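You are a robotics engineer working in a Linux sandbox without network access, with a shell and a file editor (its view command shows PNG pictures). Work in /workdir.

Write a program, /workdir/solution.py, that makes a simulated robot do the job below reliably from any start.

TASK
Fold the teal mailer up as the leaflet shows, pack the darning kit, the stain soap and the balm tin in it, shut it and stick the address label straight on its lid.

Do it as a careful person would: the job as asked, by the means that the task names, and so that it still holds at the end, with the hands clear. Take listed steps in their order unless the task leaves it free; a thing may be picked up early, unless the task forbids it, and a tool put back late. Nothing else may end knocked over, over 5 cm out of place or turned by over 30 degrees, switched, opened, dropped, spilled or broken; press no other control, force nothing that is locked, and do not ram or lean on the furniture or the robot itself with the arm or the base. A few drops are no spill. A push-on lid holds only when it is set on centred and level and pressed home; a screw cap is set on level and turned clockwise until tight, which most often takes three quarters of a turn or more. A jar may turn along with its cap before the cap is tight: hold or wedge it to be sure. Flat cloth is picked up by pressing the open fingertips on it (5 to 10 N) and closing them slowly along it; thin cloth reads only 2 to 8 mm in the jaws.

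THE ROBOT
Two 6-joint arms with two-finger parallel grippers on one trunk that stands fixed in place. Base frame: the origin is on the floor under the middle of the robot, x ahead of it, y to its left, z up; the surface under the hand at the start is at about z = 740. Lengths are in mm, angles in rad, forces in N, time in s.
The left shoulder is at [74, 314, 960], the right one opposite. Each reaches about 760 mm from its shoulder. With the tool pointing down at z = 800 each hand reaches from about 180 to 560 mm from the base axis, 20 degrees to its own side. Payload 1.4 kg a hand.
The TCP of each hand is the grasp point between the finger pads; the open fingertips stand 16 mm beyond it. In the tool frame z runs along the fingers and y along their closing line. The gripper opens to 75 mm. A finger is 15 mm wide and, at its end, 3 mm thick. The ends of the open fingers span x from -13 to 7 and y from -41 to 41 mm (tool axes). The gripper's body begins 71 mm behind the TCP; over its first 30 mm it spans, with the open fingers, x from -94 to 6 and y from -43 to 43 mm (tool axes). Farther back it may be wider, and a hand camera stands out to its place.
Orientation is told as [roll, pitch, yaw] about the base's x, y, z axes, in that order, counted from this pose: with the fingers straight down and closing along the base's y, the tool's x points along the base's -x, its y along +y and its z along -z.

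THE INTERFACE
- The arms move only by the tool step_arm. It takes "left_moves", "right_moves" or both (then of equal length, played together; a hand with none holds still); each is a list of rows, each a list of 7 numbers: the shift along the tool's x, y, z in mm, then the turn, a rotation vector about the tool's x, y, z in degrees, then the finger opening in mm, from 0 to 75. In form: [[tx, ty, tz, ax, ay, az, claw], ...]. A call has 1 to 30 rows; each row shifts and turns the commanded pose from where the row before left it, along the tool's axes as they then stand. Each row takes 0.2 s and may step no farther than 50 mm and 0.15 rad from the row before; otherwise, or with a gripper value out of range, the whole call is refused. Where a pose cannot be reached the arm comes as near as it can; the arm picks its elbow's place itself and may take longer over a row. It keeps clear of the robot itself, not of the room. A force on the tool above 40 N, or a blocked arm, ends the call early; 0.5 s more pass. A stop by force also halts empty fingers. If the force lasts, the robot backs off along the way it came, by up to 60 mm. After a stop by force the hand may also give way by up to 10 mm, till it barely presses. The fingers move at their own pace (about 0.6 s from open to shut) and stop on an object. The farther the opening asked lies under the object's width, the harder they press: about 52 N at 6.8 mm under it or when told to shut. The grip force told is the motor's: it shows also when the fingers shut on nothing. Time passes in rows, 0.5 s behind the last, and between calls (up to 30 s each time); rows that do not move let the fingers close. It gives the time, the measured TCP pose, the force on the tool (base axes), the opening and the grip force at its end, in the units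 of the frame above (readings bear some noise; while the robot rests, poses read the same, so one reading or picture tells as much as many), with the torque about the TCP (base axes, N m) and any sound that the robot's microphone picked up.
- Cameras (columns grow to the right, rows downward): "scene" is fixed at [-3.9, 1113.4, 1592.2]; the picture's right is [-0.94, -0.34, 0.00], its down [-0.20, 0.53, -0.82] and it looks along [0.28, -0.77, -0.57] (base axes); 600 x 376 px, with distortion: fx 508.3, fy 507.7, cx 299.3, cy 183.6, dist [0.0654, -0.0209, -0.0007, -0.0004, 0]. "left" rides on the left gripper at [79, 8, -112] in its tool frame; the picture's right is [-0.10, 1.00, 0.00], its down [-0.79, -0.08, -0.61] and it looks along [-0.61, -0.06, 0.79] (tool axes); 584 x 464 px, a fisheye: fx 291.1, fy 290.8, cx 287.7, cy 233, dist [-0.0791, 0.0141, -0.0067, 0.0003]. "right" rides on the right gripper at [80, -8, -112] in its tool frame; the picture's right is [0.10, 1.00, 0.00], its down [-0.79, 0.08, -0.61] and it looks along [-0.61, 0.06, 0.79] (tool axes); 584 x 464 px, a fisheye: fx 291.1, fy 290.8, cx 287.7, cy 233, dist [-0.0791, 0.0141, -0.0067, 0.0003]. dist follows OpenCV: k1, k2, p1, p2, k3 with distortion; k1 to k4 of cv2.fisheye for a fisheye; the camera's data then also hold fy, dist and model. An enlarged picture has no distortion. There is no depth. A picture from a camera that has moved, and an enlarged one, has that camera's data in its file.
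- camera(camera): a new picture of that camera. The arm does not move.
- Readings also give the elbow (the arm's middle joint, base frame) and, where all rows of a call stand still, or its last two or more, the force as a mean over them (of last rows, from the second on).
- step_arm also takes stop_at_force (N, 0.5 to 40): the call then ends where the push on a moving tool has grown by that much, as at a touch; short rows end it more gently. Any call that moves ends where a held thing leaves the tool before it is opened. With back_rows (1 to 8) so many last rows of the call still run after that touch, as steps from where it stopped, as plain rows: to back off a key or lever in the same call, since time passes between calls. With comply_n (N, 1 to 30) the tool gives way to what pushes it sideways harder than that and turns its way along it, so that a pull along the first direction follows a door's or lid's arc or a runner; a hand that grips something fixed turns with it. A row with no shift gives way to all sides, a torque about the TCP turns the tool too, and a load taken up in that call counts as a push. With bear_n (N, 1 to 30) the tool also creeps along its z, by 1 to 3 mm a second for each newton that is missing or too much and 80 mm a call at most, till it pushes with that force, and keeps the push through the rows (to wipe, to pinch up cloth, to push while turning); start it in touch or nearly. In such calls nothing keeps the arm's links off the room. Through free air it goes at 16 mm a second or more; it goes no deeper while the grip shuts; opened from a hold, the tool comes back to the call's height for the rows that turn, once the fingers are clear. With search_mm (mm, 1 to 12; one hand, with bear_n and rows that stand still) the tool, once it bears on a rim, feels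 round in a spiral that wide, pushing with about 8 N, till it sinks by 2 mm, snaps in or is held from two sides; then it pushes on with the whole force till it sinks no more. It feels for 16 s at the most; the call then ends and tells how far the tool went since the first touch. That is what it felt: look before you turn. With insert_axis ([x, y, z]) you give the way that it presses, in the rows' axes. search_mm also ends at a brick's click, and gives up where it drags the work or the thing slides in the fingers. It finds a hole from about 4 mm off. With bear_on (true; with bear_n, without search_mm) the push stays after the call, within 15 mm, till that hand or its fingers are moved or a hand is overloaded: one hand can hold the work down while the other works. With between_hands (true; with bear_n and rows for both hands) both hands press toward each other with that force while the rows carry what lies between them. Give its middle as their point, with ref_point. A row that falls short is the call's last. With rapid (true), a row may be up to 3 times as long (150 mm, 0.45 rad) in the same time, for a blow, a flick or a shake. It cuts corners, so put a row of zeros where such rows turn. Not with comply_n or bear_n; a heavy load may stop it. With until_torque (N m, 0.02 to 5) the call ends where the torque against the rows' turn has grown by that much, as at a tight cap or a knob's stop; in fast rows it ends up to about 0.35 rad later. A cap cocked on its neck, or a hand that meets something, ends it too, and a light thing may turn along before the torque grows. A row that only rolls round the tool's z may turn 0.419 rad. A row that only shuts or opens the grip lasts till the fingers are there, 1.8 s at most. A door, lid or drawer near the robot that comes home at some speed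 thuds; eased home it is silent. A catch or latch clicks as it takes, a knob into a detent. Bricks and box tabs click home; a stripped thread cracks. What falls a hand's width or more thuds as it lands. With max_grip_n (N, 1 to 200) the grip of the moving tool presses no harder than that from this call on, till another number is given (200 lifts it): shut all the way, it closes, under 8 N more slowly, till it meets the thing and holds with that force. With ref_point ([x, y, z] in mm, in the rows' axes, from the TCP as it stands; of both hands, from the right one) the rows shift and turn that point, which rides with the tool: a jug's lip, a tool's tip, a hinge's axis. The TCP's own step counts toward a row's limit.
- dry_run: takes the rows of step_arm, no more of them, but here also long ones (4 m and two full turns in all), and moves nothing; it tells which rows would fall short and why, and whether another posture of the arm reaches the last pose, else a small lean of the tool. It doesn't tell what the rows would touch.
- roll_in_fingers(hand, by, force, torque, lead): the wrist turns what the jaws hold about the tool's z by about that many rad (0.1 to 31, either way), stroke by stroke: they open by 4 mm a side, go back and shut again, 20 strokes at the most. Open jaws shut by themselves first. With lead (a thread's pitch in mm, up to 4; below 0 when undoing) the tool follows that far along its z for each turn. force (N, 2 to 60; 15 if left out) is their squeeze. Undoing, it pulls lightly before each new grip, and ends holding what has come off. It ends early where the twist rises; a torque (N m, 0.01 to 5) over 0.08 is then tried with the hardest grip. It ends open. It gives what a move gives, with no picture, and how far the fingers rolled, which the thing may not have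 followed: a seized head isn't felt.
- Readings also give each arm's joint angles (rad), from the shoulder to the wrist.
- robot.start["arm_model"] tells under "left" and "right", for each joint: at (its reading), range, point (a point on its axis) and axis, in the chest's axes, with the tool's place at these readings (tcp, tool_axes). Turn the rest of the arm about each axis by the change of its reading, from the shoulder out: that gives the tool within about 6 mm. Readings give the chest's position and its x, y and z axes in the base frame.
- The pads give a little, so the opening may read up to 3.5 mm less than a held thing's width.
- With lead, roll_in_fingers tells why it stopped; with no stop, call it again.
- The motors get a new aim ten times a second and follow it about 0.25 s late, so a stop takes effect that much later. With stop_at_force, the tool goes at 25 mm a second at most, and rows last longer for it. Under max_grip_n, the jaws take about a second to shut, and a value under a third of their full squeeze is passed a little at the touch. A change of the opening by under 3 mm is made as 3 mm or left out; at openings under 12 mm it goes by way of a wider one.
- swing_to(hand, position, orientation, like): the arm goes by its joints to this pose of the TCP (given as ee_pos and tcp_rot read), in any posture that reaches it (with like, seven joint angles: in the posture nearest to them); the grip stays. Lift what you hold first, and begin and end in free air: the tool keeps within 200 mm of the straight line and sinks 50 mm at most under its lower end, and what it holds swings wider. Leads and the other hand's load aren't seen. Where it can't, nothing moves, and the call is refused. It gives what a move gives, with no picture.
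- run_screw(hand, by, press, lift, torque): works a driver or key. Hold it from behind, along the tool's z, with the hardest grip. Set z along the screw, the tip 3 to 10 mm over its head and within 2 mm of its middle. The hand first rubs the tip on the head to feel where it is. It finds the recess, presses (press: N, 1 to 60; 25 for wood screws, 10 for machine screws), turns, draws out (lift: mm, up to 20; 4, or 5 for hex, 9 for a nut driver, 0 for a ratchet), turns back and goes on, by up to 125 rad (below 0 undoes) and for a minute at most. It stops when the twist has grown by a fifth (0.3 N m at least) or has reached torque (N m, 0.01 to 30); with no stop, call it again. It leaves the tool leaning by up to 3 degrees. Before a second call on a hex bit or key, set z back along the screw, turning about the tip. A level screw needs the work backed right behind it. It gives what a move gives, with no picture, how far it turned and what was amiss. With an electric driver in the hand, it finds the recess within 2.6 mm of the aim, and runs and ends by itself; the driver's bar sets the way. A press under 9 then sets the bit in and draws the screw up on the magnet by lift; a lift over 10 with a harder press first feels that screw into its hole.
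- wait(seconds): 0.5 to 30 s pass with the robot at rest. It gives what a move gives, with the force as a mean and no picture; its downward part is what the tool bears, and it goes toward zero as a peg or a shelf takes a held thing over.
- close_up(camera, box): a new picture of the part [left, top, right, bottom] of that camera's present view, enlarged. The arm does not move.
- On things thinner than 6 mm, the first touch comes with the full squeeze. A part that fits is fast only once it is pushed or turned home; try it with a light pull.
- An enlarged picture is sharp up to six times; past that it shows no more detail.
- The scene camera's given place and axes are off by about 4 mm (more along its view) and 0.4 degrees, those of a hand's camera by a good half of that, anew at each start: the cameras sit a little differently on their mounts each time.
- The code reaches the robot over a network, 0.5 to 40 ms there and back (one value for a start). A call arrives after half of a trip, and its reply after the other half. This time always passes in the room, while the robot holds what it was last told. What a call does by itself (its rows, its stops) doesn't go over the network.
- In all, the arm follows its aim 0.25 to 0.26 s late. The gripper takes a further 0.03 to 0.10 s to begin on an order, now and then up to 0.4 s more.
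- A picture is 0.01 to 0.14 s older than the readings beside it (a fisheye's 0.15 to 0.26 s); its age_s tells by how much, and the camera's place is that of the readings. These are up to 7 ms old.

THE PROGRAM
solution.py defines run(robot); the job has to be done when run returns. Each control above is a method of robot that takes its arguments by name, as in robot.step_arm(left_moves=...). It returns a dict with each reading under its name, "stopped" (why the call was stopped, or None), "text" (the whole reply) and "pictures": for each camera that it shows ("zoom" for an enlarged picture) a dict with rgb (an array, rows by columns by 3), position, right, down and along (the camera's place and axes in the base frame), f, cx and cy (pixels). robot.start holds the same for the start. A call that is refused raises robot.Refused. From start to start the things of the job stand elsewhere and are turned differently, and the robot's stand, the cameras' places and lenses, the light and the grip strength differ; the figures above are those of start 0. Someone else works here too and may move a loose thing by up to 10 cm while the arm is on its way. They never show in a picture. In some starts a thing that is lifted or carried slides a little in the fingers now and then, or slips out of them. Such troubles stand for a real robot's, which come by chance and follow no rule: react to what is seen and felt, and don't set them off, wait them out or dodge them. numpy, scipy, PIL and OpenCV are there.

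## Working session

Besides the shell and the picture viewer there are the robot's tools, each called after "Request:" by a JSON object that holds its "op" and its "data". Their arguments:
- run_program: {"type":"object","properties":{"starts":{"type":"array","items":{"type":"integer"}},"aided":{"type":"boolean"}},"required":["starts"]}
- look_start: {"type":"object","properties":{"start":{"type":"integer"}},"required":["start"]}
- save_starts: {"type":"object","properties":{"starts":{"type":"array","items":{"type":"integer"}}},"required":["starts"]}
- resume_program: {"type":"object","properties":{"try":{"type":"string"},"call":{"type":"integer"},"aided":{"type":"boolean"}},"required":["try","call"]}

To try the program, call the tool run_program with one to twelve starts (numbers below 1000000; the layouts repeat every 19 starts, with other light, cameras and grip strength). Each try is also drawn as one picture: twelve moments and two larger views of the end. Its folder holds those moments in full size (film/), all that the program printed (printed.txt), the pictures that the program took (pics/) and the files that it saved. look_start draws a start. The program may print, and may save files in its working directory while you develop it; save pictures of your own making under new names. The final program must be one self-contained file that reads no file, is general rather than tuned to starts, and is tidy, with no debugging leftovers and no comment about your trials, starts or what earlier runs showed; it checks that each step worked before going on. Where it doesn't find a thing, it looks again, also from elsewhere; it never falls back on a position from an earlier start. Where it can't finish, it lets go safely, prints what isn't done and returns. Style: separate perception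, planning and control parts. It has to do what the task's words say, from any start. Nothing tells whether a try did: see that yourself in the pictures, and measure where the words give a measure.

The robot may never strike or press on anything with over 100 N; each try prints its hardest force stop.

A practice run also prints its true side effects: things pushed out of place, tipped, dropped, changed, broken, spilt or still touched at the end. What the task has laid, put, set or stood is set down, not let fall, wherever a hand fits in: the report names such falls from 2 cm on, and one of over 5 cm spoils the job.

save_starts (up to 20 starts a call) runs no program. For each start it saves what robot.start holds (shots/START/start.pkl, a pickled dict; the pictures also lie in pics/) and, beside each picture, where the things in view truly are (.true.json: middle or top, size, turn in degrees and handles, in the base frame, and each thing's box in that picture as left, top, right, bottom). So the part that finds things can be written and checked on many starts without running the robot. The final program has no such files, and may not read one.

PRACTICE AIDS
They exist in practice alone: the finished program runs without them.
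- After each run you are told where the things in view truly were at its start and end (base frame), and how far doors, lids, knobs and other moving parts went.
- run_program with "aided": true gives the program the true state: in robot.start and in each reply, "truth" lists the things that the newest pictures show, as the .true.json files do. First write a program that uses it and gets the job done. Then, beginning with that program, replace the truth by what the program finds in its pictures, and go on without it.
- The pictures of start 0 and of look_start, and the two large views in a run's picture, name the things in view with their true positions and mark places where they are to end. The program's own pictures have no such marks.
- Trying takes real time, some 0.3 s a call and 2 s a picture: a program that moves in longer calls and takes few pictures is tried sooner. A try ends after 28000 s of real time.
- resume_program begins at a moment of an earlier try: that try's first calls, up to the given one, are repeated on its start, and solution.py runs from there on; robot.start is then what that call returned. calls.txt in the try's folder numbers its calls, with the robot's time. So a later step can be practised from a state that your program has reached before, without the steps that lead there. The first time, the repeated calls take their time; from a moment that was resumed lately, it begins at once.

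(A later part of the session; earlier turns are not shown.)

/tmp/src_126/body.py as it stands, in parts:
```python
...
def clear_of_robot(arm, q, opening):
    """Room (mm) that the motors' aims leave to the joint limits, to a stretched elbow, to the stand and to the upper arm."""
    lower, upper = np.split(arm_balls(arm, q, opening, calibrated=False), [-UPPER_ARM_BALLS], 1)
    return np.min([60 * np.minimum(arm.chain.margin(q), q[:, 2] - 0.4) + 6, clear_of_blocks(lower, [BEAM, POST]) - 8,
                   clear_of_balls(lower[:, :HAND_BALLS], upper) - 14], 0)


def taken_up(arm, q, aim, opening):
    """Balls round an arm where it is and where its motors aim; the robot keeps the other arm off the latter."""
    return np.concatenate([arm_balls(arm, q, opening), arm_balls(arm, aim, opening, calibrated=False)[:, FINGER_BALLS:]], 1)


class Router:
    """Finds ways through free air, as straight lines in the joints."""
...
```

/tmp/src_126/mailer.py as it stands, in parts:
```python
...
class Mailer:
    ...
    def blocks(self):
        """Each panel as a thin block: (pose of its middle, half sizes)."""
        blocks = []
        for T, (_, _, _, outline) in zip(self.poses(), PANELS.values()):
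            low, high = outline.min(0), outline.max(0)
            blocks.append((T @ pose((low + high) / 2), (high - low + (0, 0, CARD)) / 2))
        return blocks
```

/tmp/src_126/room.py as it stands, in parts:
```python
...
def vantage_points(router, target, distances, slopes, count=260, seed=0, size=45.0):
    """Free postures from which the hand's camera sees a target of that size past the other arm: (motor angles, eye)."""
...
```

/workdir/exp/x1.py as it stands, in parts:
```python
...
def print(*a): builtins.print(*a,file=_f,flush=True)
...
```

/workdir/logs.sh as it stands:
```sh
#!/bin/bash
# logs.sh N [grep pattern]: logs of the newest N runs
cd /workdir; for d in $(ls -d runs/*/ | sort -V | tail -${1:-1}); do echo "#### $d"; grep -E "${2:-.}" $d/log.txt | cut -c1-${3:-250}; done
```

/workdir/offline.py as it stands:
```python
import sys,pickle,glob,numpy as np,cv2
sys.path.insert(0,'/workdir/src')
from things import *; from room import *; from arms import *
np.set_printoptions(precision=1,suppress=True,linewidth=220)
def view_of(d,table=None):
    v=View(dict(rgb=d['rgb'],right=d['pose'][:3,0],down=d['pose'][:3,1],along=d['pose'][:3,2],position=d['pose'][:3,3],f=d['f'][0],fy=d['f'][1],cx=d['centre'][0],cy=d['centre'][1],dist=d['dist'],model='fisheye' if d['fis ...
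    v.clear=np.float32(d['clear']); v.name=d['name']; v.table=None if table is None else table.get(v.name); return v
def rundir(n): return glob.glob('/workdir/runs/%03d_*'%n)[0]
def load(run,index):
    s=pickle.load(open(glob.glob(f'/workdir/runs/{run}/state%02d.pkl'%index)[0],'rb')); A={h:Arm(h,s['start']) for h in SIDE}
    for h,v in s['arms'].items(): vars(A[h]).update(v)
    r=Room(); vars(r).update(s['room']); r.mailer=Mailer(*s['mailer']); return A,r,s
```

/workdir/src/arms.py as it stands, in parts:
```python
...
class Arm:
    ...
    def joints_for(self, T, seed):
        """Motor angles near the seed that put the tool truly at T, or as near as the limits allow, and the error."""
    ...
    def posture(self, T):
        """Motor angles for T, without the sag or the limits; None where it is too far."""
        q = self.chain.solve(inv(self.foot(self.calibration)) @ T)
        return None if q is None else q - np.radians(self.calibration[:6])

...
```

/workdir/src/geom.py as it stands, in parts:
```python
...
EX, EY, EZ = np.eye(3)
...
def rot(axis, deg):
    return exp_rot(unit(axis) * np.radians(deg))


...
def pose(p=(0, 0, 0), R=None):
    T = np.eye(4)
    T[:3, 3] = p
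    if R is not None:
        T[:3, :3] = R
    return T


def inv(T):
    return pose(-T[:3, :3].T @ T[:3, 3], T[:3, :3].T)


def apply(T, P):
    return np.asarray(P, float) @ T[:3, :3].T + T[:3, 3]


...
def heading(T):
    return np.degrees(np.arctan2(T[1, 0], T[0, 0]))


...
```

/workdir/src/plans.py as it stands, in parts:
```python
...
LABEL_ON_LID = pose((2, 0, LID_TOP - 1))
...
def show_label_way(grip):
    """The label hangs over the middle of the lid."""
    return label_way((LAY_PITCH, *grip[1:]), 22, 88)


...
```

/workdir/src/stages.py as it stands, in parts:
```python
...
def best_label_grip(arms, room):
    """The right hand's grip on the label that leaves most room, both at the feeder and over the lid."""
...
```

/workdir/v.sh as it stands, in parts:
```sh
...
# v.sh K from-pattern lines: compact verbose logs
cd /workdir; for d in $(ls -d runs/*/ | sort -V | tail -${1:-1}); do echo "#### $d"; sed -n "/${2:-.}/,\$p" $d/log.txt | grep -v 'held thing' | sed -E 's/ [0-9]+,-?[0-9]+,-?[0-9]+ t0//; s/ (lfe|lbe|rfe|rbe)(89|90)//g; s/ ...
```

```bash
cd /workdir; ./logs.sh 6 'FAIL|STOP|places|== (2|3|END)|ear None' 200 | grep -v "held thing" | sed -E 's/<_run_code.*//'
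```

```text
#### runs/128_start22/
  places scoop 332,10,13 upright 415,5,14 back 425,5,-20 front 400,10,33 left 400,10,-6 right 400,62,8 pack 400,100,-10 tuck 428,88,-10 shut 402,0,0
== 2 drag_blank call 75 t=128 TRUE 231,-28,-12 t0 
== 3 grip_lid call 85 t=148 TRUE 330,1,13 t0 
== 20 smooth_label call 414 t=896 TRUE 400,24,-4 t0 F89 B91 L91 T88 lbe90 lw102 lo90 lt92 li87 rt92
== END call 442 t=936 cpu 31 TRUE 399,24,-4 t0 lfe90 lbe90 lw102 lo90 lt92 li87 ro90 rt92 ri87
#### runs/128_start25/
  places scoop 318,9,10 upright 415,5,14 back 425,5,-20 front 400,13,32 left 400,10,-6 right 404,61,7 pack 400,100,-10 tuck 428,88,-10 shut 402,0,0
== 2 drag_blank call 67 t=121 TRUE 399,44,-19 t0 
== 3 grip_lid call 77 t=143 TRUE 333,7,7 t0 
== 20 smooth_label call 397 t=879 TRUE 388,32,-0 t0 F89 B91 L91 T89 lbe90 lw102 lo90 lt90 li90 rt93
== END call 425 t=920 cpu 50 TRUE 388,32,-0 t0 lfe90 lbe90 lw102 lo90 lt90 li90 rfe90 ro90 rt93
#### runs/128_start26/
  places scoop 332,10,13 upright 394,7,8 back 425,5,-20 front 358,25,22 left 400,10,-6 right 396,149,6 pack 400,100,-10 tuck 428,88,-10 shut 402,0,0
== 2 drag_blank call 75 t=140 TRUE 402,28,20 t0 
== 3 grip_lid call 85 t=158 TRUE 337,14,12 t0 
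FAIL Trouble('the left hand finds no place to look from') [('stick_label', 2685), ('label_in_hand', 2667), ('view_from', 2006)] call 392 TRUE 395,23,-5 t0 F89 L91 T88 lfe90 lw102 lt93 li87 rfe90 rw103
#### runs/128_start46/
  places scoop 311,12,7 upright 415,5,14 back 425,5,-20 front 399,14,32 left 400,10,-6 right 401,88,4 pack 400,100,-10 tuck 428,88,-10 shut 402,0,0
== 2 drag_blank call 75 t=150 TRUE 375,12,-17 t0 
== 3 grip_lid call 85 t=169 TRUE 311,-0,5 t0 
== 20 smooth_label call 434 t=968 TRUE 391,24,-2 t0 F89 B91 L91 T88 lbe90 lw102 lo90 lt93 li87 rw103 rt92
== END call 462 t=1009 cpu 45 TRUE 391,24,-2 t0 lfe90 lbe90 lw102 lo90 lt93 li87 rfe90 ro90 rt92 ri88
#### runs/128_start55/
  places scoop 325,18,11 upright 405,48,15 back 410,55,-16 front 379,43,30 left 389,41,-6 right 416,155,-2 pack 400,100,-10 tuck 428,88,-10 shut 402,0,0
== 2 drag_blank call 83 t=166 TRUE 263,36,25 t0 
== 3 grip_lid call 93 t=183 TRUE 314,19,14 t0 
   STOP call 212  [-0.2, -1.6, 11.7] [-0.7, -0.3, 0.5] 59.4 44.3 ["right hand out of reach, approached as far as the arm can: row 2 (row 2: the arm would meet the robot's body; short by 4.0 mm and 0.0
   STOP call 213  [0.2, -0.6, 12.6] [0.1, 0.4, 1.6] 59.3 43.9 ["right hand out of reach, approached as far as the arm can: row 1 (row 1: the arm would meet the robot's body; short by 25.0 mm and 0.0 r
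   STOP call 214  [-0.1, -0.8, 13.0] [0.1, -0.7, 0.4] 59.5 44.2 ["right hand out of reach, approached as far as the arm can: row 1 (row 1: the arm would meet the robot's body; short by 22.0 mm and 0.0
   STOP call 215  [0.2, -1.1, 13.5] [-0.1, -0.3, 0.5] 58.6 44.5 ["right hand out of reach, approached as far as the arm can: row 1 (row 1: the arm would meet the robot's body; short by 23.0 mm and 0.0
== 20 smooth_label call 425 t=928 TRUE 401,36,-4 t0 F89 B91 L91 T89 lbe90 lw130 lo90 lt90 li90 rt92
== END call 453 t=970 cpu 53 TRUE 401,36,-4 t0 lfe90 lbe90 lw130 lo90 lt90 li90 rfe90 ro90 rt92
#### runs/128_start56/
   STOP call 21  [-3.2, -1.7, -0.7] [1.0, -0.7, 0.0] 39.0 0.1 ["left hand out of reach, approached as far as the arm can: row 15 (row 15: the arm would meet the robot's body; short by 2.0 mm and 0.14 
  places scoop 332,10,13 upright 415,5,14 back 425,5,-20 front 400,10,33 left 400,10,-6 right 400,62,8 pack 400,100,-10 tuck 428,88,-10 shut 402,0,-1
== 2 drag_blank call 77 t=137 TRUE 266,5,-15 t0 
== 3 grip_lid call 87 t=159 TRUE 341,4,11 t0 
== 20 smooth_label call 425 t=918 TRUE 395,30,-4 t0 F89 B91 L91 T88 lbe90 lw102 lo90 lt92 li87 rt92
== END call 453 t=958 cpu 39 TRUE 395,30,-4 t0 lfe90 lbe90 lw102 lo90 lt92 li87 rfe90 ro90 rt92
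```

```bash
cd /workdir; sed -n '/== 19/,$p' runs/128_start26/log.txt | cut -c1-260; tail -12 runs/128_start26/calls.txt; cat > /tmp/t2.py <<'E'
import sys; sys.path.insert(0,'/workdir')
from offline import *; from stages import *
for run in ('128_start26','128_start55','128_start25'):
    A,r,s=load(run,19); grip=best_label_grip(A,r); lid=r.mailer.T@LABEL_ON_LID
    R=A['right']; T=lid@show_label_way(grip).T; q=R.joints_for(T,R.posture(T))[0]
    L=A['left']; router=Router(L,L.opening,taken_up(R,q,q,0),r.blocks()); target=apply(lid,(0,0,55))
    print(run,grip,q,L.opening,[len(vantage_points(router,target,*a)) for a in (((210,320),(74,90),260,0,12),((210,320),(74,90),1800,1,12),((200,480),(25,90),900,0,12),((210,400),(55,90),900,0,12))])
    print('  eye',apply(inv(lid)@T,(79,0,-112)), 'wrist',apply(inv(lid)@T,(-44,0,-166)), 'fingers', apply(inv(lid)@T,(0,0,16)))
E
python3 /tmp/t2.py
```

```text
== 19 stick_label call 380 t=838 TRUE 395,23,-5 t0 F89 B91 L91 T88 lfe90 lbe90 lw102 lo90 lt93 li87
  fit40 c391 v1 sup 0.85 n157 err [-1.2 -3.  -1.1] -0  15<label_in_hand:2673<stick_label:26
  label c391 onlid misfit 3.9 (array([15.5,  4.9, -1.6]), array([ -5.4,   5.4, -18.6])) eye [-50. 198. 321.] true in box [ -6.  -3. 130.] 1.0 46
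FAIL Trouble('the left hand finds no place to look from') [('stick_label', 2685), ('label_in_hand', 2667), ('view_from', 2006)] call 392 TRUE 395,23,-5 t0 F89 L91 T88 lfe90 lw102 lt93 li87 rfe90 rw103 rt93
388 856.5 s step_arm
389 858.9 s step_arm
390 863.8 s step_arm
391 863.8 s camera
392 865.3 s step_arm
393 866.0 s close_up
394 866.1 s camera
395 866.2 s camera
396 867.1 s step_arm
397 870.9 s step_arm
398 871.9 s step_arm
399 875.6 s step_arm
128_start26 (47, -10, -1) [ 1.1  0.8  1.3  0.9  2.4 -0.3] 0.0 [0, 0, 1, 2]
  eye [-130.1  -55.6  177.8] wrist [-154.4   74.9  198.3] fingers [-23.   0.  88.]
128_start55 (47, 40, 1) [ 0.7  0.2  2.6 -0.7  1.6  2. ] 0.0 [11, 41, 69, 46]
  eye [-137.   -21.8  183.7] wrist [-108.1 -150.7  159.4] fingers [-23.   0.  88.]
128_start25 (47, -10, -1) [ 1.1  0.7  1.4  0.8  2.4 -0.5] 0.0 [6, 42, 22, 16]
  eye [-130.1  -55.6  177.8] wrist [-154.4   74.9  198.3] fingers [-23.  -0.  88.]
```

View /workdir/runs/128_start55/film.png

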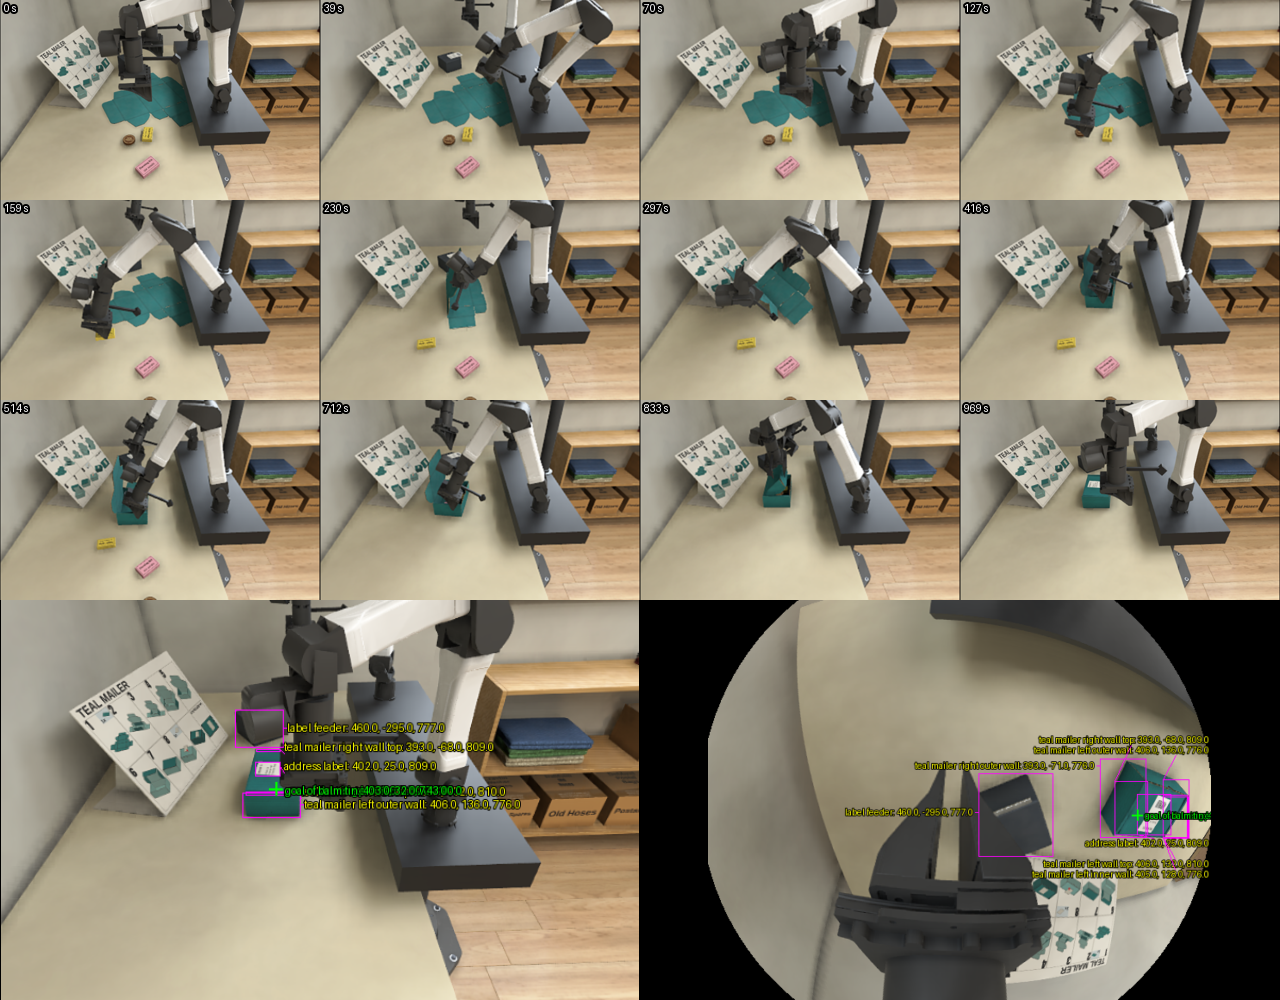

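```bash
cd /workdir; cat > /tmp/t2.py <<'E'
import sys; sys.path.insert(0,'/workdir')
from offline import *; from stages import *
for run in ('128_start26','128_start55','128_start25','128_start22','124_start16'):
    A,r,s=load(run,19); grip=best_label_grip(A,r); lid=r.mailer.T@LABEL_ON_LID; print(run,grip,heading(lid).round())
    for turn in (-15,0,15,30):
        R=A['right']; T=lid@pose(R=rot(EZ,turn))@show_label_way(grip).T; q0=R.posture(T)
        if q0 is None: continue
        q,e=R.joints_for(T,q0)
        L=A['left']; router=Router(L,L.opening,taken_up(R,q,q,0),r.blocks()); target=apply(lid,(0,0,55))
        print('  ',turn,q,round(e),clear_of_robot(R,q[None],0),[len(vantage_points(router,target,*a)) for a in (((210,320),(74,90),260,0,12),((210,400),(65,90),260,0,12))])
E
python3 /tmp/t2.py; grep -n "def fit_on_lid" -A32 src/things.py
```

```text
128_start26 (47, -10, -1) -4.0
   -15 [1.1 1.1 0.7 1.5 2.4 0. ] 0 [8.4] [0, 0]
   0 [ 1.1  0.8  1.3  0.9  2.4 -0.3] 0 [43.7] [0, 1]
   15 [ 1.1  0.5  1.7  0.5  2.3 -0.7] 0 [51.7] [4, 4]
   30 [ 1.1  0.4  2.   0.1  2.2 -1. ] 0 [61.6] [4, 6]
128_start55 (47, 40, 1) -4.0
   -15 [ 0.9  0.2  2.6 -0.8  1.9  2. ] 7 [8.4] [11, 11]
   0 [ 0.7  0.2  2.6 -0.7  1.6  2. ] 0 [11.4] [11, 11]
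   15 [ 0.6  0.3  2.5 -0.6  1.2  1.8] 0 [24.4] [12, 11]
   30 [ 0.5  0.4  2.3 -0.4  0.9  1.5] 0 [39.8] [12, 12]
128_start25 (47, -10, -1) -1.0
   -15 [ 1.1  1.   0.9  1.3  2.5 -0.1] 0 [17.9] [0, 2]
   0 [ 1.1  0.7  1.4  0.8  2.4 -0.5] 0 [46.6] [6, 7]
   15 [ 1.1  0.5  1.8  0.4  2.3 -0.8] 0 [52.6] [11, 10]
   30 [ 1.1  0.3  2.1  0.   2.2 -1.2] 0 [60.5] [10, 11]
128_start22 (47, -10, -1) -3.0
   -15 [1.1 1.  0.8 1.4 2.5 0. ] 0 [14.2] [0, 0]
   0 [ 1.1  0.7  1.4  0.8  2.4 -0.3] 0 [46.] [3, 5]
   15 [ 1.1  0.5  1.8  0.4  2.4 -0.7] 0 [51.2] [11, 10]
   30 [ 1.1  0.3  2.1  0.1  2.2 -1. ] 0 [61.] [10, 11]
124_start16 (47, -10, -1) -3.0
   -15 [ 1.1  1.   0.9  1.4  2.4 -0. ] 0 [16.7] [0, 0]
   0 [ 1.1  0.7  1.5  0.8  2.4 -0.4] 0 [46.6] [3, 4]
   15 [ 1.1  0.5  1.8  0.4  2.3 -0.8] 0 [51.8] [6, 9]
   30 [ 1.1  0.3  2.1  0.1  2.2 -1.1] 0 [61.7] [5, 9]
168:def fit_on_lid(view, lid, corners, T, spread):
169-    """Like fit_shape, for the label as it shows against the shut lid; None if there is none."""
170-    edge = rectangle((124, 198))
171-    outline = view.project(apply(lid, np.linspace(edge, np.roll(edge, -1, 0), 5, axis=1).reshape(-1, 3)))
172-    inside = cv2.fillPoly(np.zeros(view.red.shape, np.uint8), [np.int32(outline)], 1) > 0
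173-    dark, light = np.percentile(view.red[inside], (30, 96)) if inside.any() else (0, 0)
174-    mask = np.uint8(inside & (view.red > (dark + light) / 2) & (view.teal < TEAL))
175-    rim = max(rims(solid_parts(mask, view.scale(T[:3, 3]), 4)), key=area, default=None)
176-    if light < 1.5 * dark + 10 or rim is None or area(rim) < 0.3 * area(view.project(apply(T, corners))):
177-        return None, np.inf
178-    return fit_shape([(view, rim)], corners, T, spread)
179-
180-
181-def bare_table(views):
182-    """A top view's map of where there is nothing but the table or the blank on it."""
183-    top = TopView(views, [2.0 * (colour_mask(v, v.table, 'table') | (v.teal > TEAL)) - 1 for v in views])
184-    return cv2.morphologyEx(np.uint8((top.map > 0) & top.seen), cv2.MORPH_CLOSE, np.ones((7, 7), np.uint8))
185-
186-
187-def is_bare(table, points):
188-    cells = np.int32(np.round((points[:, :2] - (TopView.X[0], TopView.Y[0])) / TopView.CELL))
189-    return ((cells >= 0) & (cells < table.shape)).all() and table[cells[:, 0], cells[:, 1]].all()
190-
191-
192-def leaflet_foot(table, blank):
193-    """How far ahead the table is bare behind the blank, where the leaflet stands."""
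194-    X, end = TopView.X, apply(blank, [(316, 67, 0), (316, -67, 0)])
195-    ahead = X > end[:, 0].max() + 10
196-    taken = table[ahead][:, np.abs(TopView.Y - end[:, 1].mean()) < 150] == 0
197-    return np.percentile(np.where(taken.any(0), X[ahead][taken.argmax(0)], X[-1]), 35)
```

```bash
cd /workdir && cat src/labelling.py
```

```text
from contextlib import suppress
import numpy as np
from survey import *


class Labeller(Surveyor):
    """Takes the address label off its feeder with the right hand and sticks it on the lid."""

    def find_label(self):
        room = self.room
        T, misfit = fit_solid([self.view_from('right', room.label[:3, 3], (240, 360), (55, 90))], 'label', room.label)
        room.place_label(T if misfit < 3 else self.search('right', 'label'))

    def pick_label(self):
        """Pinches the end of the label that juts out and peels it off; gives the grip."""
        for attempt in range(4):
            self.find_label()
            grip = best_label_grip(self.mover.arms, self.room)
            near, pinch, lift = (placed(self.room.label, 'left', ways) for ways in pick_label_ways(grip))
            self.travel('right', near[0].T, near[0].opening, rest=2)
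            T, misfit = fit_solid([self.eyes.take('right')], 'label', self.room.label, partly=True)
            if misfit < 4 and gap(T, self.room.label)[0] < 10 or attempt == 3:
                break
        self.mover.go('right', near[1:], speed=60, rest=2)
        self.mover.go('right', pinch, speed=15, rest=4)
        self.mover.go('right', lift, speed=50)
        return grip

    def lid_frame(self):
        return self.room.mailer.T @ LABEL_ON_LID

    def label_in_hand(self, grip):
        """How far the label is shifted and turned from its proper place in the jaws; None where it is not there."""
        views, seen = [], False
        for attempt in range(3):
            self.travel('right', self.lid_frame() @ show_label_way(grip).T, rest=2, margin=15)
            expected = self.mover['right'].pose @ held_label(grip)
            views.append(self.view_from('left', apply(self.lid_frame(), (0, 0, 55)), (210, 320), (74, 90),
                                        shun=[view.pose[:3, 3] for view in views], size=12))
            fit = fit_mailer(views[-1:], self.room.mailer, LYING, {})
            if fit.support < 0.5:
                self.inspect('left')
                continue
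            self.accept(fit, LYING)
            T, misfit = fit_on_lid(views[-1], self.lid_frame(), hanging_label(LABEL_BITE), expected, (5, 10, 2, 1, 3, 10))
            seen |= T is not None
            if misfit < 1.2 + 0.4 * attempt:
                error = inv(expected) @ T
                return pose((*error[:2, 3], 0), rot(EZ, heading(error)))
        return np.eye(4) if seen else None

    def stick_label(self):
        for attempt in range(3):
            self.rest('left')
            grip = self.pick_label()
            error = self.label_in_hand(grip)
            if error is not None:
                break
        else:
            raise Trouble('the label cannot be picked up')
        self.room.label = None
        lid = self.lid_frame()
        arc, away = (placed(lid, 'left', ways) for ways in lay_label_ways(grip))
        correction = held_label(grip) @ inv(error) @ inv(held_label(grip))
        arc, away = ([Way(way.T @ correction, way.opening) for way in ways] for ways in (arc, away))
        self.travel('left', lid @ shifted(hold_label_way(60).T, (20, 40, 0)), 0)
        self.mover.go('right', arc[0], speed=80)
        self.mover.go('right', arc[1:], speed=40, rest=2)
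        self.mover.go('left', placed(lid, 'left', [hold_label_way(30), hold_label_way(3), hold_label_way(0, 4)]), speed=60, rest=2)
        self.mover.go('right', away[0], rest=2)
        self.mover.go('right', away[1:], speed=40)
        self.mover.go('left', placed(lid, 'left', [hold_label_way(0), hold_label_way(40)]), speed=60)
        self.rest('right')

    def smooth_label(self):
        """Presses the label on all over, and looks how it lies."""
        lid = self.lid_frame()
        self.travel('left', lid @ smooth_label_way(30, 0, 45).T, 0)
        for x, y in ((30, -15), (30, 15), (0, 15), (0, -15), (-30, -15), (-30, 15)):
            above, near, on = placed(lid, 'left', [smooth_label_way(x, y, z) for z in (22, 8, 0)])
            self.mover.go('left', [above, near], speed=60)
            with suppress(Stopped):
                self.mover.go('left', on, speed=20)
                self.mover.press('left', 6, rest=3)
            self.mover.go('left', [Way(push=NO_PUSH), above], speed=60)
        view = self.inspect('left', slopes=(60, 88)).views[-1]
        lid = self.lid_frame()
        T, misfit = fit_on_lid(view, lid, corners_of('label'), lid, (30, 30, 2, 0, 0, 30))
        self.rest('left')
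        if misfit > 4 or abs(heading(inv(lid) @ T)) > 8:
            raise Trouble('the label does not lie straight on the lid')
```

```bash
cd /workdir && cat src/worker.py && cat src/job.py
```

```text
import numpy as np
from geom import *
from mailer import *
from arms import *
from body import *
from outline import *
from things import *
from eyes import *
from room import *
from plans import *
from stages import *

LYING = (8, 8, 1, 0.2, 0.2, 4)
SHOVED = (50, 50, 1, 0.2, 0.2, 15)
TIPPED = (10, 10, 6, 3, 6, 4)


class Worker:
    """Gets about and looks round."""

    def __init__(self, robot):
        self.mover = Mover(robot)
        self.eyes = Eyes(robot, self.mover)
        self.room = Room()
        self.places, self.stage = {}, None

    def router(self, hand, opening=None, margin=0.0):
        other = self.mover[OTHER[hand]]
        opening = self.mover[hand].opening if opening is None else opening
        return Router(self.mover[hand], opening, taken_up(other, other.q, other.command_q, other.width),
                      [(T, half + margin) for T, half in self.room.blocks()])

    def travel(self, hand, goal, opening=None, rest=0, margin=0.0):
        """Takes the hand through free air to a pose or a posture; margin makes room for what it holds."""
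        arm = self.mover[hand]
        if goal.shape == (4, 4):
            seed = arm.posture(goal)
            q, error = arm.joints_for(goal, arm.command_q if seed is None else seed)
            if error > 12:
                raise Trouble(f'the {hand} hand cannot reach {np.round(goal[:3, 3])}')
            goal = q
        widest = max(arm.opening, opening or 0)
        for attempt in range(3):
            router = self.router(hand, widest, margin)
            try:
                return self.mover.swing(hand, router.route(arm.command_q, goal, 15 * attempt), opening, rest)
            except Stopped:
                if attempt == 2:
                    raise

    def rest(self, hand):
        """Takes the hand up and out of the way."""
        self.travel(hand, pose((270, SIDE[hand] * 400, TABLE + 230), DOWN))

    def at(self, hand, ways):
        return placed(self.room.mailer.T, hand, ways)

    def follow(self, hand, ways, **options):
        """Straight through ways that are given in the mailer's frame."""
        self.mover.go(hand, self.at(hand, ways), **options)

    def reach(self, hand, ways, **options):
        """Through free air to the first of the ways in the mailer's frame, then straight through the others."""
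        self.travel(hand, self.at(hand, ways[0]).T, ways[0].opening)
        self.follow(hand, ways[1:] or ways, **options)

    def back_off(self, hand, opening, distance):
        """Stops pushing, opens the jaws and draws the hand back along its fingers."""
        self.mover.go(hand, [Way(push=NO_PUSH), Way(opening=opening), self.mover[hand].aim @ pose((0, 0, -distance))])

    def pinch(self, hand, least, most):
        """Shuts the jaws; tells whether they hold something of the expected thickness."""
        self.mover.go(hand, Way(opening=0), rest=3)
        return least < self.mover[hand].width < most

    def expect(self, folds=None, T=None):
        self.room.mailer = self.room.mailer.changed(T, folds)

    def fold(self, name):
        return self.room.mailer.folds[name]

    def view_from(self, hand, target, distances, slopes, near=None, shun=(), size=45.0):
        """A picture of the target from a free posture, near the given one and away from the shunned eyes."""
        router = self.router(hand)
        near = self.mover[hand].q if near is None else near
        points = (vantage_points(router, target, distances, slopes, size=size)
                  or vantage_points(router, target, distances, slopes, 1800, 1, size)
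                  or vantage_points(router, target, (200, 480), (25, 90), 900, size=size))
        points.sort(key=lambda p: router.distance(p[0], near) + sum(3 * max(0, 160 - np.linalg.norm(p[1] - e)) for e in shun))
        for q, _ in points[:3]:
            try:
                self.travel(hand, q, rest=2)
                return self.eyes.take(hand)
            except Trouble:
                continue
        raise Trouble(f'the {hand} hand finds no place to look from')

    def accept(self, fit, spread):
        T = fit.mailer.T
        self.room.mailer = fit.mailer if spread is TIPPED else fit.mailer.changed(pose(T[:3, 3], rot(EZ, heading(T))))
        return fit

    def inspect(self, hand, loose=None, near=None, spread=LYING, target=(0, 0, 50), slopes=(35, 80)):
        """Finds the mailer anew, with the loose folds, from near a way that the hand is about to take."""
        guess, views, loose = self.room.mailer, [], loose or {}
        if spread is not TIPPED:
            guess = guess.changed(levelled(guess.T))
        near = None if near is None else self.mover[hand].posture(self.at(hand, near).T)
        for attempt in range(4):
            far = 70 * (attempt > 1)
            views.append(self.view_from(hand, apply(guess.T, target), (260 + far, 340 + far), slopes, near,
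                                        [view.pose[:3, 3] for view in views]))
            fit = fit_mailer(views, guess, spread, loose)
            if fit.support < 0.7 and spread is not TIPPED:
                fit = max(fit, fit_mailer(views, guess, SHOVED, loose), key=lambda f: f.support)
            if fit.support > 0.8 - 0.06 * attempt and fit.doubt[[0, 1, 5]].max() < 1 + 0.2 * attempt:
                return self.accept(fit, spread)
        raise Trouble('the mailer does not look as it should')

    def approach(self, starts, loose=None, margin=0.0):
        """Takes the hands to where their ways start, and makes sure from there that the free mailer has not moved."""
        first = next(iter(starts))
        for attempt in range(4):
            for hand in reversed(starts):
                self.travel(hand, self.at(hand, starts[hand]).T, starts[hand].opening, 2 * (hand == first), margin)
            fit = Fit([self.eyes.take(first)], self.room.mailer, (3, 3, 1, 0.2, 0.2, 1.5), loose or {}, reach=12.0)
            if fit.support > 0.6 - 0.1 * attempt:
                return self.accept(fit, LYING)
            self.inspect(first, loose, starts[first])
        raise Trouble('the mailer does not stay where it is')
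from functools import partial
from packing import *
from closing import *
from labelling import *


class Job(Packer, Closer, Labeller):
    def side(self, hand):
        return [partial(step, hand) for step in (self.fold_ears, self.raise_flap, self.roll_wall, self.lock_wall)]

    def parts(self):
        """The parts of the job in their order, each with its steps."""
        return {'finding the things': [self.survey, self.make_room],
                'raising the back and front walls': [self.drag_blank, self.grip_lid, self.crease_back_wall, self.raise_front_wall],
                'folding the left wall': self.side('left'),
                'folding the right wall': [self.change_hands, *self.side('right')],
                'packing the three items': [self.pack],
                'shutting the lid': [self.crease_tuck, self.fold_wings, self.shut_lid],
                'sticking the label on': [self.stick_label, self.smooth_label]}

    def withdraw(self, hand):
        """Lets go of the mailer and draws the hand out of it."""
        arm = self.mover[hand]
        self.mover.go(hand, Way(arm.pose, push=NO_PUSH), speed=60, rest=1, max_grip_n=200)
        if self.router(hand).clearance(arm.command_q[None])[0] < 20:
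            self.back_off(hand, min(arm.width + 25, 75), 70)

    def let_go(self):
        """Puts down what is carried and takes the hands clear, as far as that can be done."""
        for action in (self.put_back, *(partial(step, hand) for hand in SIDE for step in (self.withdraw, self.rest))):
            try:
                action()
            except (Trouble, self.mover.robot.Refused) as trouble:
                print(f'While letting go: {trouble}.')


def run(robot):
    job = Job(robot)
    to_do = job.parts()
    try:
        for part, steps in list(to_do.items()):
            for step in steps:
                step()
            del to_do[part]
    except (Trouble, robot.Refused) as trouble:
        print(f'Stopped: {trouble}. Not done: {", ".join(to_do)}.')
        job.let_go()
    else:
        print('The mailer is folded, packed, shut and labelled.')
```

```bash
cd /workdir && grep -n "label" src/plans.py src/stages.py src/room.py | head -50; sed -n '/^def held_label/,$p' src/plans.py | head -120
```

```text
src/plans.py:325:def label_way(grip, inside, z, opening=None):
src/plans.py:326:    """The fingertips so far inside the label's near end, in the label's frame; grip is (pitch, turn, camera's side)."""
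src/plans.py:332:def pick_label_ways(grip):
src/plans.py:333:    """The ways to the label, those on which the shutting jaws bend its end up, and those that peel it off."""
src/plans.py:335:    return ([label_way(grip, -30, 45, 30), label_way(grip, -15, 0, 30), label_way(grip, 15, 0, 30)],
src/plans.py:336:            [label_way(grip, 30 - bent * cosd(grip[0]), bent * sind(grip[0]) - 2, 6), Way(opening=0)],
src/plans.py:337:            [label_way(grip, inside, z) for inside, z in ((24, 25), (32, 48), (25, 90))])
src/plans.py:340:def lay_label_ways(grip):
src/plans.py:341:    """The label's far end meets the lid first; the held end then comes down in an arc about it."""
src/plans.py:343:    arc = [label_way(grip, LABEL[0] - np.sqrt(free ** 2 - min(z, 53) ** 2) + 2, z) for z in (90, 60, 48, 36, 22, 9)]
src/plans.py:344:    return arc, [label_way(grip, LABEL_BITE, 9, 10), label_way(grip, -12, 8), label_way(grip, -14, 45)]
src/plans.py:347:def show_label_way(grip):
src/plans.py:348:    """The label hangs over the middle of the lid."""
src/plans.py:349:    return label_way((LAY_PITCH, *grip[1:]), 22, 88)
src/plans.py:352:def held_label(grip):
src/plans.py:353:    """A well held label's axes at the fingertips, in the tool's frame."""
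src/plans.py:354:    return inv(label_way((0, *grip[1:]), LABEL[0] / 2, 0).T)
src/plans.py:357:def hold_label_way(z, force=0.0):
src/plans.py:358:    """A fingertip on the label's far end, clear of the hand that lays it."""
src/plans.py:362:def smooth_label_way(x, y, z):
src/stages.py:207:def best_label_grip(arms, room):
src/stages.py:208:    """The right hand's grip on the label that leaves most room, both at the feeder and over the lid."""
src/stages.py:210:        pick = room_for(arms, 'right', placed(room.label, 'left', flat(*pick_label_ways(grip))), [TABLE_TOP])
src/stages.py:211:        lay = room_for(arms, 'right', placed(room.mailer.T @ LABEL_ON_LID, 'left', flat(*lay_label_ways(grip))), room.fixed())
src/stages.py:215:        raise Trouble('the label is out of reach')
src/room.py:16:        self.mailer = self.label = self.feeder = None
src/room.py:20:    def place_label(self, T):
src/room.py:21:        self.label, self.feeder = T, T @ pose((FEEDER_BEHIND_LABEL, 0, -FEEDER[2]))
src/room.py:29:            [] if self.label is None else [(self.label, np.array(LABEL) / 2 + 1)])
def held_label(grip):
    """A well held label's axes at the fingertips, in the tool's frame."""
    return inv(label_way((0, *grip[1:]), LABEL[0] / 2, 0).T)


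def hold_label_way(z, force=0.0):
    """A fingertip on the label's far end, clear of the hand that lays it."""
    return Way(tip_at((30, 8, z), rot(EX, -35) @ slanted(-10, 0, -90)), 0, (0, 0, -force))


def smooth_label_way(x, y, z):
    return Way(tip_at((x, y, z), slanted(12, 12)), 0)
```

```bash
cd /workdir && cat dev.py hooks.py offline.py | head -200; ls
```

```text
# DEVELOPMENT HARNESS
import os, sys, pickle, time as _time, traceback, builtins
np.set_printoptions(precision=1, suppress=True, linewidth=220)
_log = open('log.txt', 'w')
def say(*a): builtins.print(*a, file=_log, flush=True)
SHORT = {'front wall': 'front', 'back wall': 'back', 'tuck flap': 'tuck'}
def _short(n):
    n = n[12:]; n = SHORT.get(n, n)
    return n.replace(' lid wing', ' wing').replace(' wall top', ' top').replace(' wall', '')
def _abbr(n): return {'front': 'F', 'back': 'B', 'lid': 'L', 'tuck': 'T'}.get(n) or ''.join(w[0] for w in n.split())
def _fs(f): return ' '.join('%s%.0f' % (_abbr(k), v) for k, v in f.items() if abs(v) > 1.5)
def _key(r): return '%.1f_%.0f_%.0f' % (r['time_s'], sum(r['left_ee_pos']), sum(r['right_ee_pos']))
class Spy:
    def __init__(s, robot):
        s.robot, s.start, s.truth, s.all, s.calls, s.key, s.kcall, s.G = robot, dict(robot.start), [], {}, 0, None, 0, np.eye(4)
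        s.Refused = getattr(robot, 'Refused', Exception); s.note(robot.start); s.now = robot.start['time_s']
    def note(s, r):
        if r.get('truth'):
            s.truth = r['truth']; s.all.update({t['name']: t for t in r['truth']})
        s.now = r.get('time_s', 0) or getattr(s, 'now', 0)
    def __getattr__(s, name):
        def call(**k):
            r = getattr(s.robot, name)(**k); s.calls += 1; s.note(r)
            if name == 'step_arm':
                s.key, s.kcall, s.last = _key(r), s.calls, r
                bad = [l for l in r['text'].split('\n') if 'out of reach' in l]
                if r['stopped'] or bad: say('   STOP call', s.calls, (r['stopped'] or '')[:60], r['left_wrist_force'], r['right_wrist_force'], r['left_grasp_force'], r['right_grasp_force'], [b[:200] for b in bad], _where())
                for l in r['text'].split('\n'):
                    if l.startswith('heard'): say('   ', l, _where())
            return r
        return call
    def thing(s, name):
        t = s.all.get(name)
        return t and s.G @ pose((*t['centre'][:2], t['centre'][2] - t['size'][2] / 2), rot(EZ, t['yaw'] + (90 if name in ('teal mailer', 'address label') else 0)))
    def folds(s): return {_short(t['name']): t['now'] for t in s.truth if 'now' in t and t['name'].startswith('teal')}
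    def brief(s):
        T = s.thing('teal mailer'); f = s.folds()
        return '' if T is None else 'TRUE %.0f,%.0f,%.0f t%g %s' % (T[0, 3], T[1, 3], heading(T), s.all['teal mailer']['tilt'], _fs({k: f[k] for k in PANELS if k in f}))
def _where(): return '<'.join('%s:%d' % (f.name, f.lineno) for f in traceback.extract_stack()[::-1] if f.name not in ('_where', 'call', 'send', 'play', 'move', 'go', 'swing', 'run', '<module>', 'wrapped', 'attempt'))[:70]
def _err(T, U, period=360): return 'none' if T is None or U is None else '%s %.0f' % ((inv(U) @ T)[:3, 3], wrap(heading(T) - heading(U), period))
def _save(job, spy, index):
    state = dict(index=index, G=spy.G, all=spy.all, calls=spy.kcall, start={k: v for k, v in spy.first.items() if k != 'truth'},
                 arms={h: {k: v for k, v in vars(a).items() if k != 'chain'} for h, a in job.mover.arms.items()},
                 eyes=(job.eyes.mount, job.eyes.scene_error, job.eyes.table), mailer=(job.room.mailer.T, job.room.mailer.folds),
                 room={k: v for k, v in vars(job.room).items() if k != 'mailer'},
                 job={k: v for k, v in vars(job).items() if k not in ('mover', 'eyes', 'room')})
    os.makedirs('/tmp/states', exist_ok=True); pickle.dump(state, open('/tmp/states/' + spy.key, 'wb')); pickle.dump(state, open('state%02d.pkl' % index, 'wb'))
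def _load(spy):
    want = np.array(_key(spy.start).split('_'), float)
    near = [f for f in os.listdir('/tmp/states') if (np.abs(np.array(f.split('_'), float) - want) <= (.25, 1, 1)).all()]
    return pickle.load(open(max(('/tmp/states/' + f for f in near), key=os.path.getmtime), 'rb'))
def restore(spy, s):
    spy.start, spy.G, spy.all, spy.calls = s['start'], s['G'], s['all'] | spy.all, s['calls']; job = Job(spy)
    for h, v in s['arms'].items(): vars(job.mover[h]).update(v)
    job.eyes.mount, job.eyes.scene_error, job.eyes.table = s['eyes']
    vars(job.room).update(s['room']); job.room.mailer = Mailer(*s['mailer']); vars(job).update(s['job'])
    return job
def run(robot):
    global SPY
    SPY = spy = Spy(robot); first = 0
    if robot.start['time_s'] > 0:
        s = _load(spy); job = restore(spy, s); first = s['index']; job.mover.take(robot.start); spy.key, spy.kcall = _key(robot.start), spy.calls
    else: job = Job(spy)
    spy.first, spy.job = spy.start, job; t0 = _time.process_time()
    exec(open('/workdir/hooks.py').read(), globals())
    try:
        for i, step in list(enumerate(sum(job.parts().values(), [])))[first:LAST + 1]:
            name = getattr(step, '__name__', None) or step.func.__name__ + str(step.args)
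            if i: _save(job, spy, i)
            say('== %d %s call %d t=%.0f' % (i, name, spy.kcall, spy.now), spy.brief())
            step(); after(job, spy, i)
        if spy.key: _save(job, spy, i + 1)
        say('== END call %d t=%.0f cpu %.0f' % (spy.kcall, spy.now, _time.process_time() - t0), spy.brief())
    except Exception as e:
        say('FAIL', repr(e), [(f.name, f.lineno) for f in traceback.extract_tb(e.__traceback__)][1:], 'call', spy.calls, spy.brief())
        failed(job, spy)
        if LET_GO: job.let_go()
LAST = 20
LET_GO = True
_cal = Eyes.calibrate
def _calibrate(s, sightings, blank):
    T, size = _cal(s, sightings, blank); U = SPY.thing('teal mailer')
    say('calib', len(sightings), 'worst', np.sort(size)[-3:], 'gauge', _err(T, U))
    if U is not None: SPY.G = T @ inv(U)
    return T, size
Eyes.calibrate = _calibrate
def _dump(v): return dict(name=v.name, rgb=v.rgb, pose=v.pose, clear=v.clear > .5, f=v.f, centre=v.centre, dist=v.dist, fisheye=v.fisheye)
_acc = Worker.accept; NFIT = [0]
def _accept(s, fit, spread):
    U = SPY.thing('teal mailer'); f = SPY.folds(); NFIT[0] += 1
    say('  fit%d c%d v%d sup %.2f n%d' % (NFIT[0], SPY.calls, len(fit.views), fit.support, fit.hits.sum()), 'err', _err(fit.mailer.T, U),
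        ' '.join('%s%.0f~%.0f/%s' % (_abbr(k), fit.mailer.folds[k], d, '%.0f' % f[k] if k in f else '?') for k, d in zip(fit.loose, fit.doubt[6:])), _where()[8:44])
    return _acc(s, fit, spread)
Worker.accept = _accept
_fm = fit_mailer; NFM = [0]
def fit_mailer(views, guess, spread, loose):
    fit = _fm(views, guess, spread, loose)
    if SPY.job.room.feeder is not None:
        NFM[0] += 1; pickle.dump(dict(views=[_dump(v) for v in views], guess=(guess.T, guess.folds), spread=spread, loose=loose, fit=(fit.mailer.T, fit.mailer.folds), truth=(SPY.thing('teal mailer'), SPY.folds())), open('look%03d.pkl' % SPY.calls, 'wb'))
        if fit.support < .8 or fit.doubt[[0, 1, 5]].max() > 1: say('   weak c%d v%d sup %.2f' % (SPY.calls, len(views), fit.support), fit.doubt[[0, 1, 5]])
    return fit
_li = Packer.look_at_item
def _look_at_item(s, name, view=None):
    d = _li(s, name, view); say('  item', name, 'moved %.0f' % d, 'err', _err(s.room.items[name], SPY.thing(name), 180)); return d
Packer.look_at_item = _look_at_item
_pi = Worker.pinch
def _pinch(s, hand, a, b):
    r = _pi(s, hand, a, b); say('  pinch', hand, s.mover[hand].width, r); return r
Worker.pinch = _pinch
def after(job, spy, i):
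    r = job.room
    if i == 0: say('far %.0f' % (r.far - apply(r.mailer.T, (316, 0, 0))[0]), 'label', _err(r.label, spy.thing('address label')), *['| ' + _err(T, spy.thing(n), 180) for n, T in r.items.items()])
    if i == 1: say('  places', *['%s %.0f,%.0f,%.0f' % (k, *T[:2, 3], heading(T)) for k, T in job.places.items()])
def failed(job, spy):
    job.eyes.close_up(apply(job.room.mailer.T, (0, 0, 60)), 260)
    for h in SIDE: job.eyes.take(h)
VERBOSE = open('/workdir/verbose.txt').read().split() if os.path.exists('/workdir/verbose.txt') else []
_mv = Mover.move
def _move(s, paths, *a, **k):
    try: _mv(s, paths, *a, **k)
    finally:
        names = [f.name for f in traceback.extract_stack()]
        if any(v in names for v in VERBOSE):
            U = SPY.thing('teal mailer'); U = inv(SPY.job.room.mailer.T if U is None else U); line = [f.lineno for f in traceback.extract_stack() if f.name in VERBOSE][-1]
            say('    @%d c%d' % (line, SPY.calls), *['%s tip%s lag%s a%.0f w%.1f' % (h[0], np.round(apply(U @ s[h].pose, (0, 0, 16))), np.round(apply(U @ s[h].pose, (0, 0, 16)) - apply(U @ s[h].aim, (0, 0, 16))), gap(s[h].pose, s[h].aim)[1], s[h].width) for h in paths], SPY.brief()[5:])
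Mover.move = _move
if os.path.exists('/tmp/x.py'): exec(open('/tmp/x.py').read())
if SPY.job.places:
    for _k, _s in STAGES.items(): SPY.job.places.setdefault(_k, lying(*_s.nominal))
_fsol = fit_solid
def fit_solid(views, name, T, *a, **k):
    R, m = _fsol(views, name, T, *a, **k)
    pickle.dump(dict(views=[dict(_dump(v), table=v.table) for v in views], name=name, T=T, a=a, k=k, fit=(R, m), truth=SPY.all.get('address label' if name == 'label' else name), G=SPY.G), open('solid%03d.pkl' % SPY.calls, 'wb'))
    if name == 'label' and SPY.job.places and m > 2: say('  label c%d misfit %.1f' % (SPY.calls, m), None if R is None else (np.round((inv(T) @ R)[:3, 3], 1), np.degrees(rotvec((inv(T) @ R)[:3, :3])), np.round(R[:3, 3]), round(heading(R), 1)), 'true', [(apply(SPY.G, t['centre']).round(), t['yaw'] + 90 + round(heading(SPY.G), 1), t['tilt']) for t in [SPY.all.get('address label')] if t], _where()[:40])
    return R, m

_fol = fit_on_lid
def fit_on_lid(view, lid, corners, T, spread):
    R, m = _fol(view, lid, corners, T, spread); t = SPY.all.get('address label')
    pickle.dump(dict(view=_dump(view), lid=lid, corners=corners, T=T, spread=spread, truth=t, G=SPY.G, box=SPY.thing('teal mailer')), open('lid%03d.pkl' % SPY.calls, 'wb'))
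    say('  label c%d onlid misfit %.1f' % (SPY.calls, m), None if R is None else (np.round((inv(T) @ R)[:3, 3], 1), np.degrees(rotvec((inv(T) @ R)[:3, :3]))), 'eye', apply(inv(lid), view.pose[:3, 3]).round(),
        'true in box', apply(inv(SPY.thing('teal mailer')) @ SPY.G, t['centre']).round(), t['yaw'] - SPY.all['teal mailer']['yaw'], t['tilt'])
    return R, m
_fbe = fold_by_edge
def fold_by_edge(view, mailer, name, *a, **k):
    r = _fbe(view, mailer, name, *a, **k); say('  edge', name, r, SPY.folds().get(name)); return r
import sys,pickle,glob,numpy as np,cv2
sys.path.insert(0,'/workdir/src')
from things import *; from room import *; from arms import *
np.set_printoptions(precision=1,suppress=True,linewidth=220)
def view_of(d,table=None):
    v=View(dict(rgb=d['rgb'],right=d['pose'][:3,0],down=d['pose'][:3,1],along=d['pose'][:3,2],position=d['pose'][:3,3],f=d['f'][0],fy=d['f'][1],cx=d['centre'][0],cy=d['centre'][1],dist=d['dist'],model='fisheye' if d['fisheye'] else ''))
    v.clear=np.float32(d['clear']); v.name=d['name']; v.table=None if table is None else table.get(v.name); return v
def rundir(n): return glob.glob('/workdir/runs/%03d_*'%n)[0]
def load(run,index):
    s=pickle.load(open(glob.glob(f'/workdir/runs/{run}/state%02d.pkl'%index)[0],'rb')); A={h:Arm(h,s['start']) for h in SIDE}
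    for h,v in s['arms'].items(): vars(A[h]).update(v)
    r=Room(); vars(r).update(s['room']); r.mailer=Mailer(*s['mailer']); return A,r,s
build.py
dev.py
ed.py
exp
fit0.py
fit2.py
hooks.py
last.sh
lay.py
lk.py
log.txt
logs.sh
offline.py
old
pics
runs
shots
show.py
sm.py
solution.py
src
start0
t.py
tile.py
tplace.py
tsolid.py
v
v.sh
verbose.txt
```

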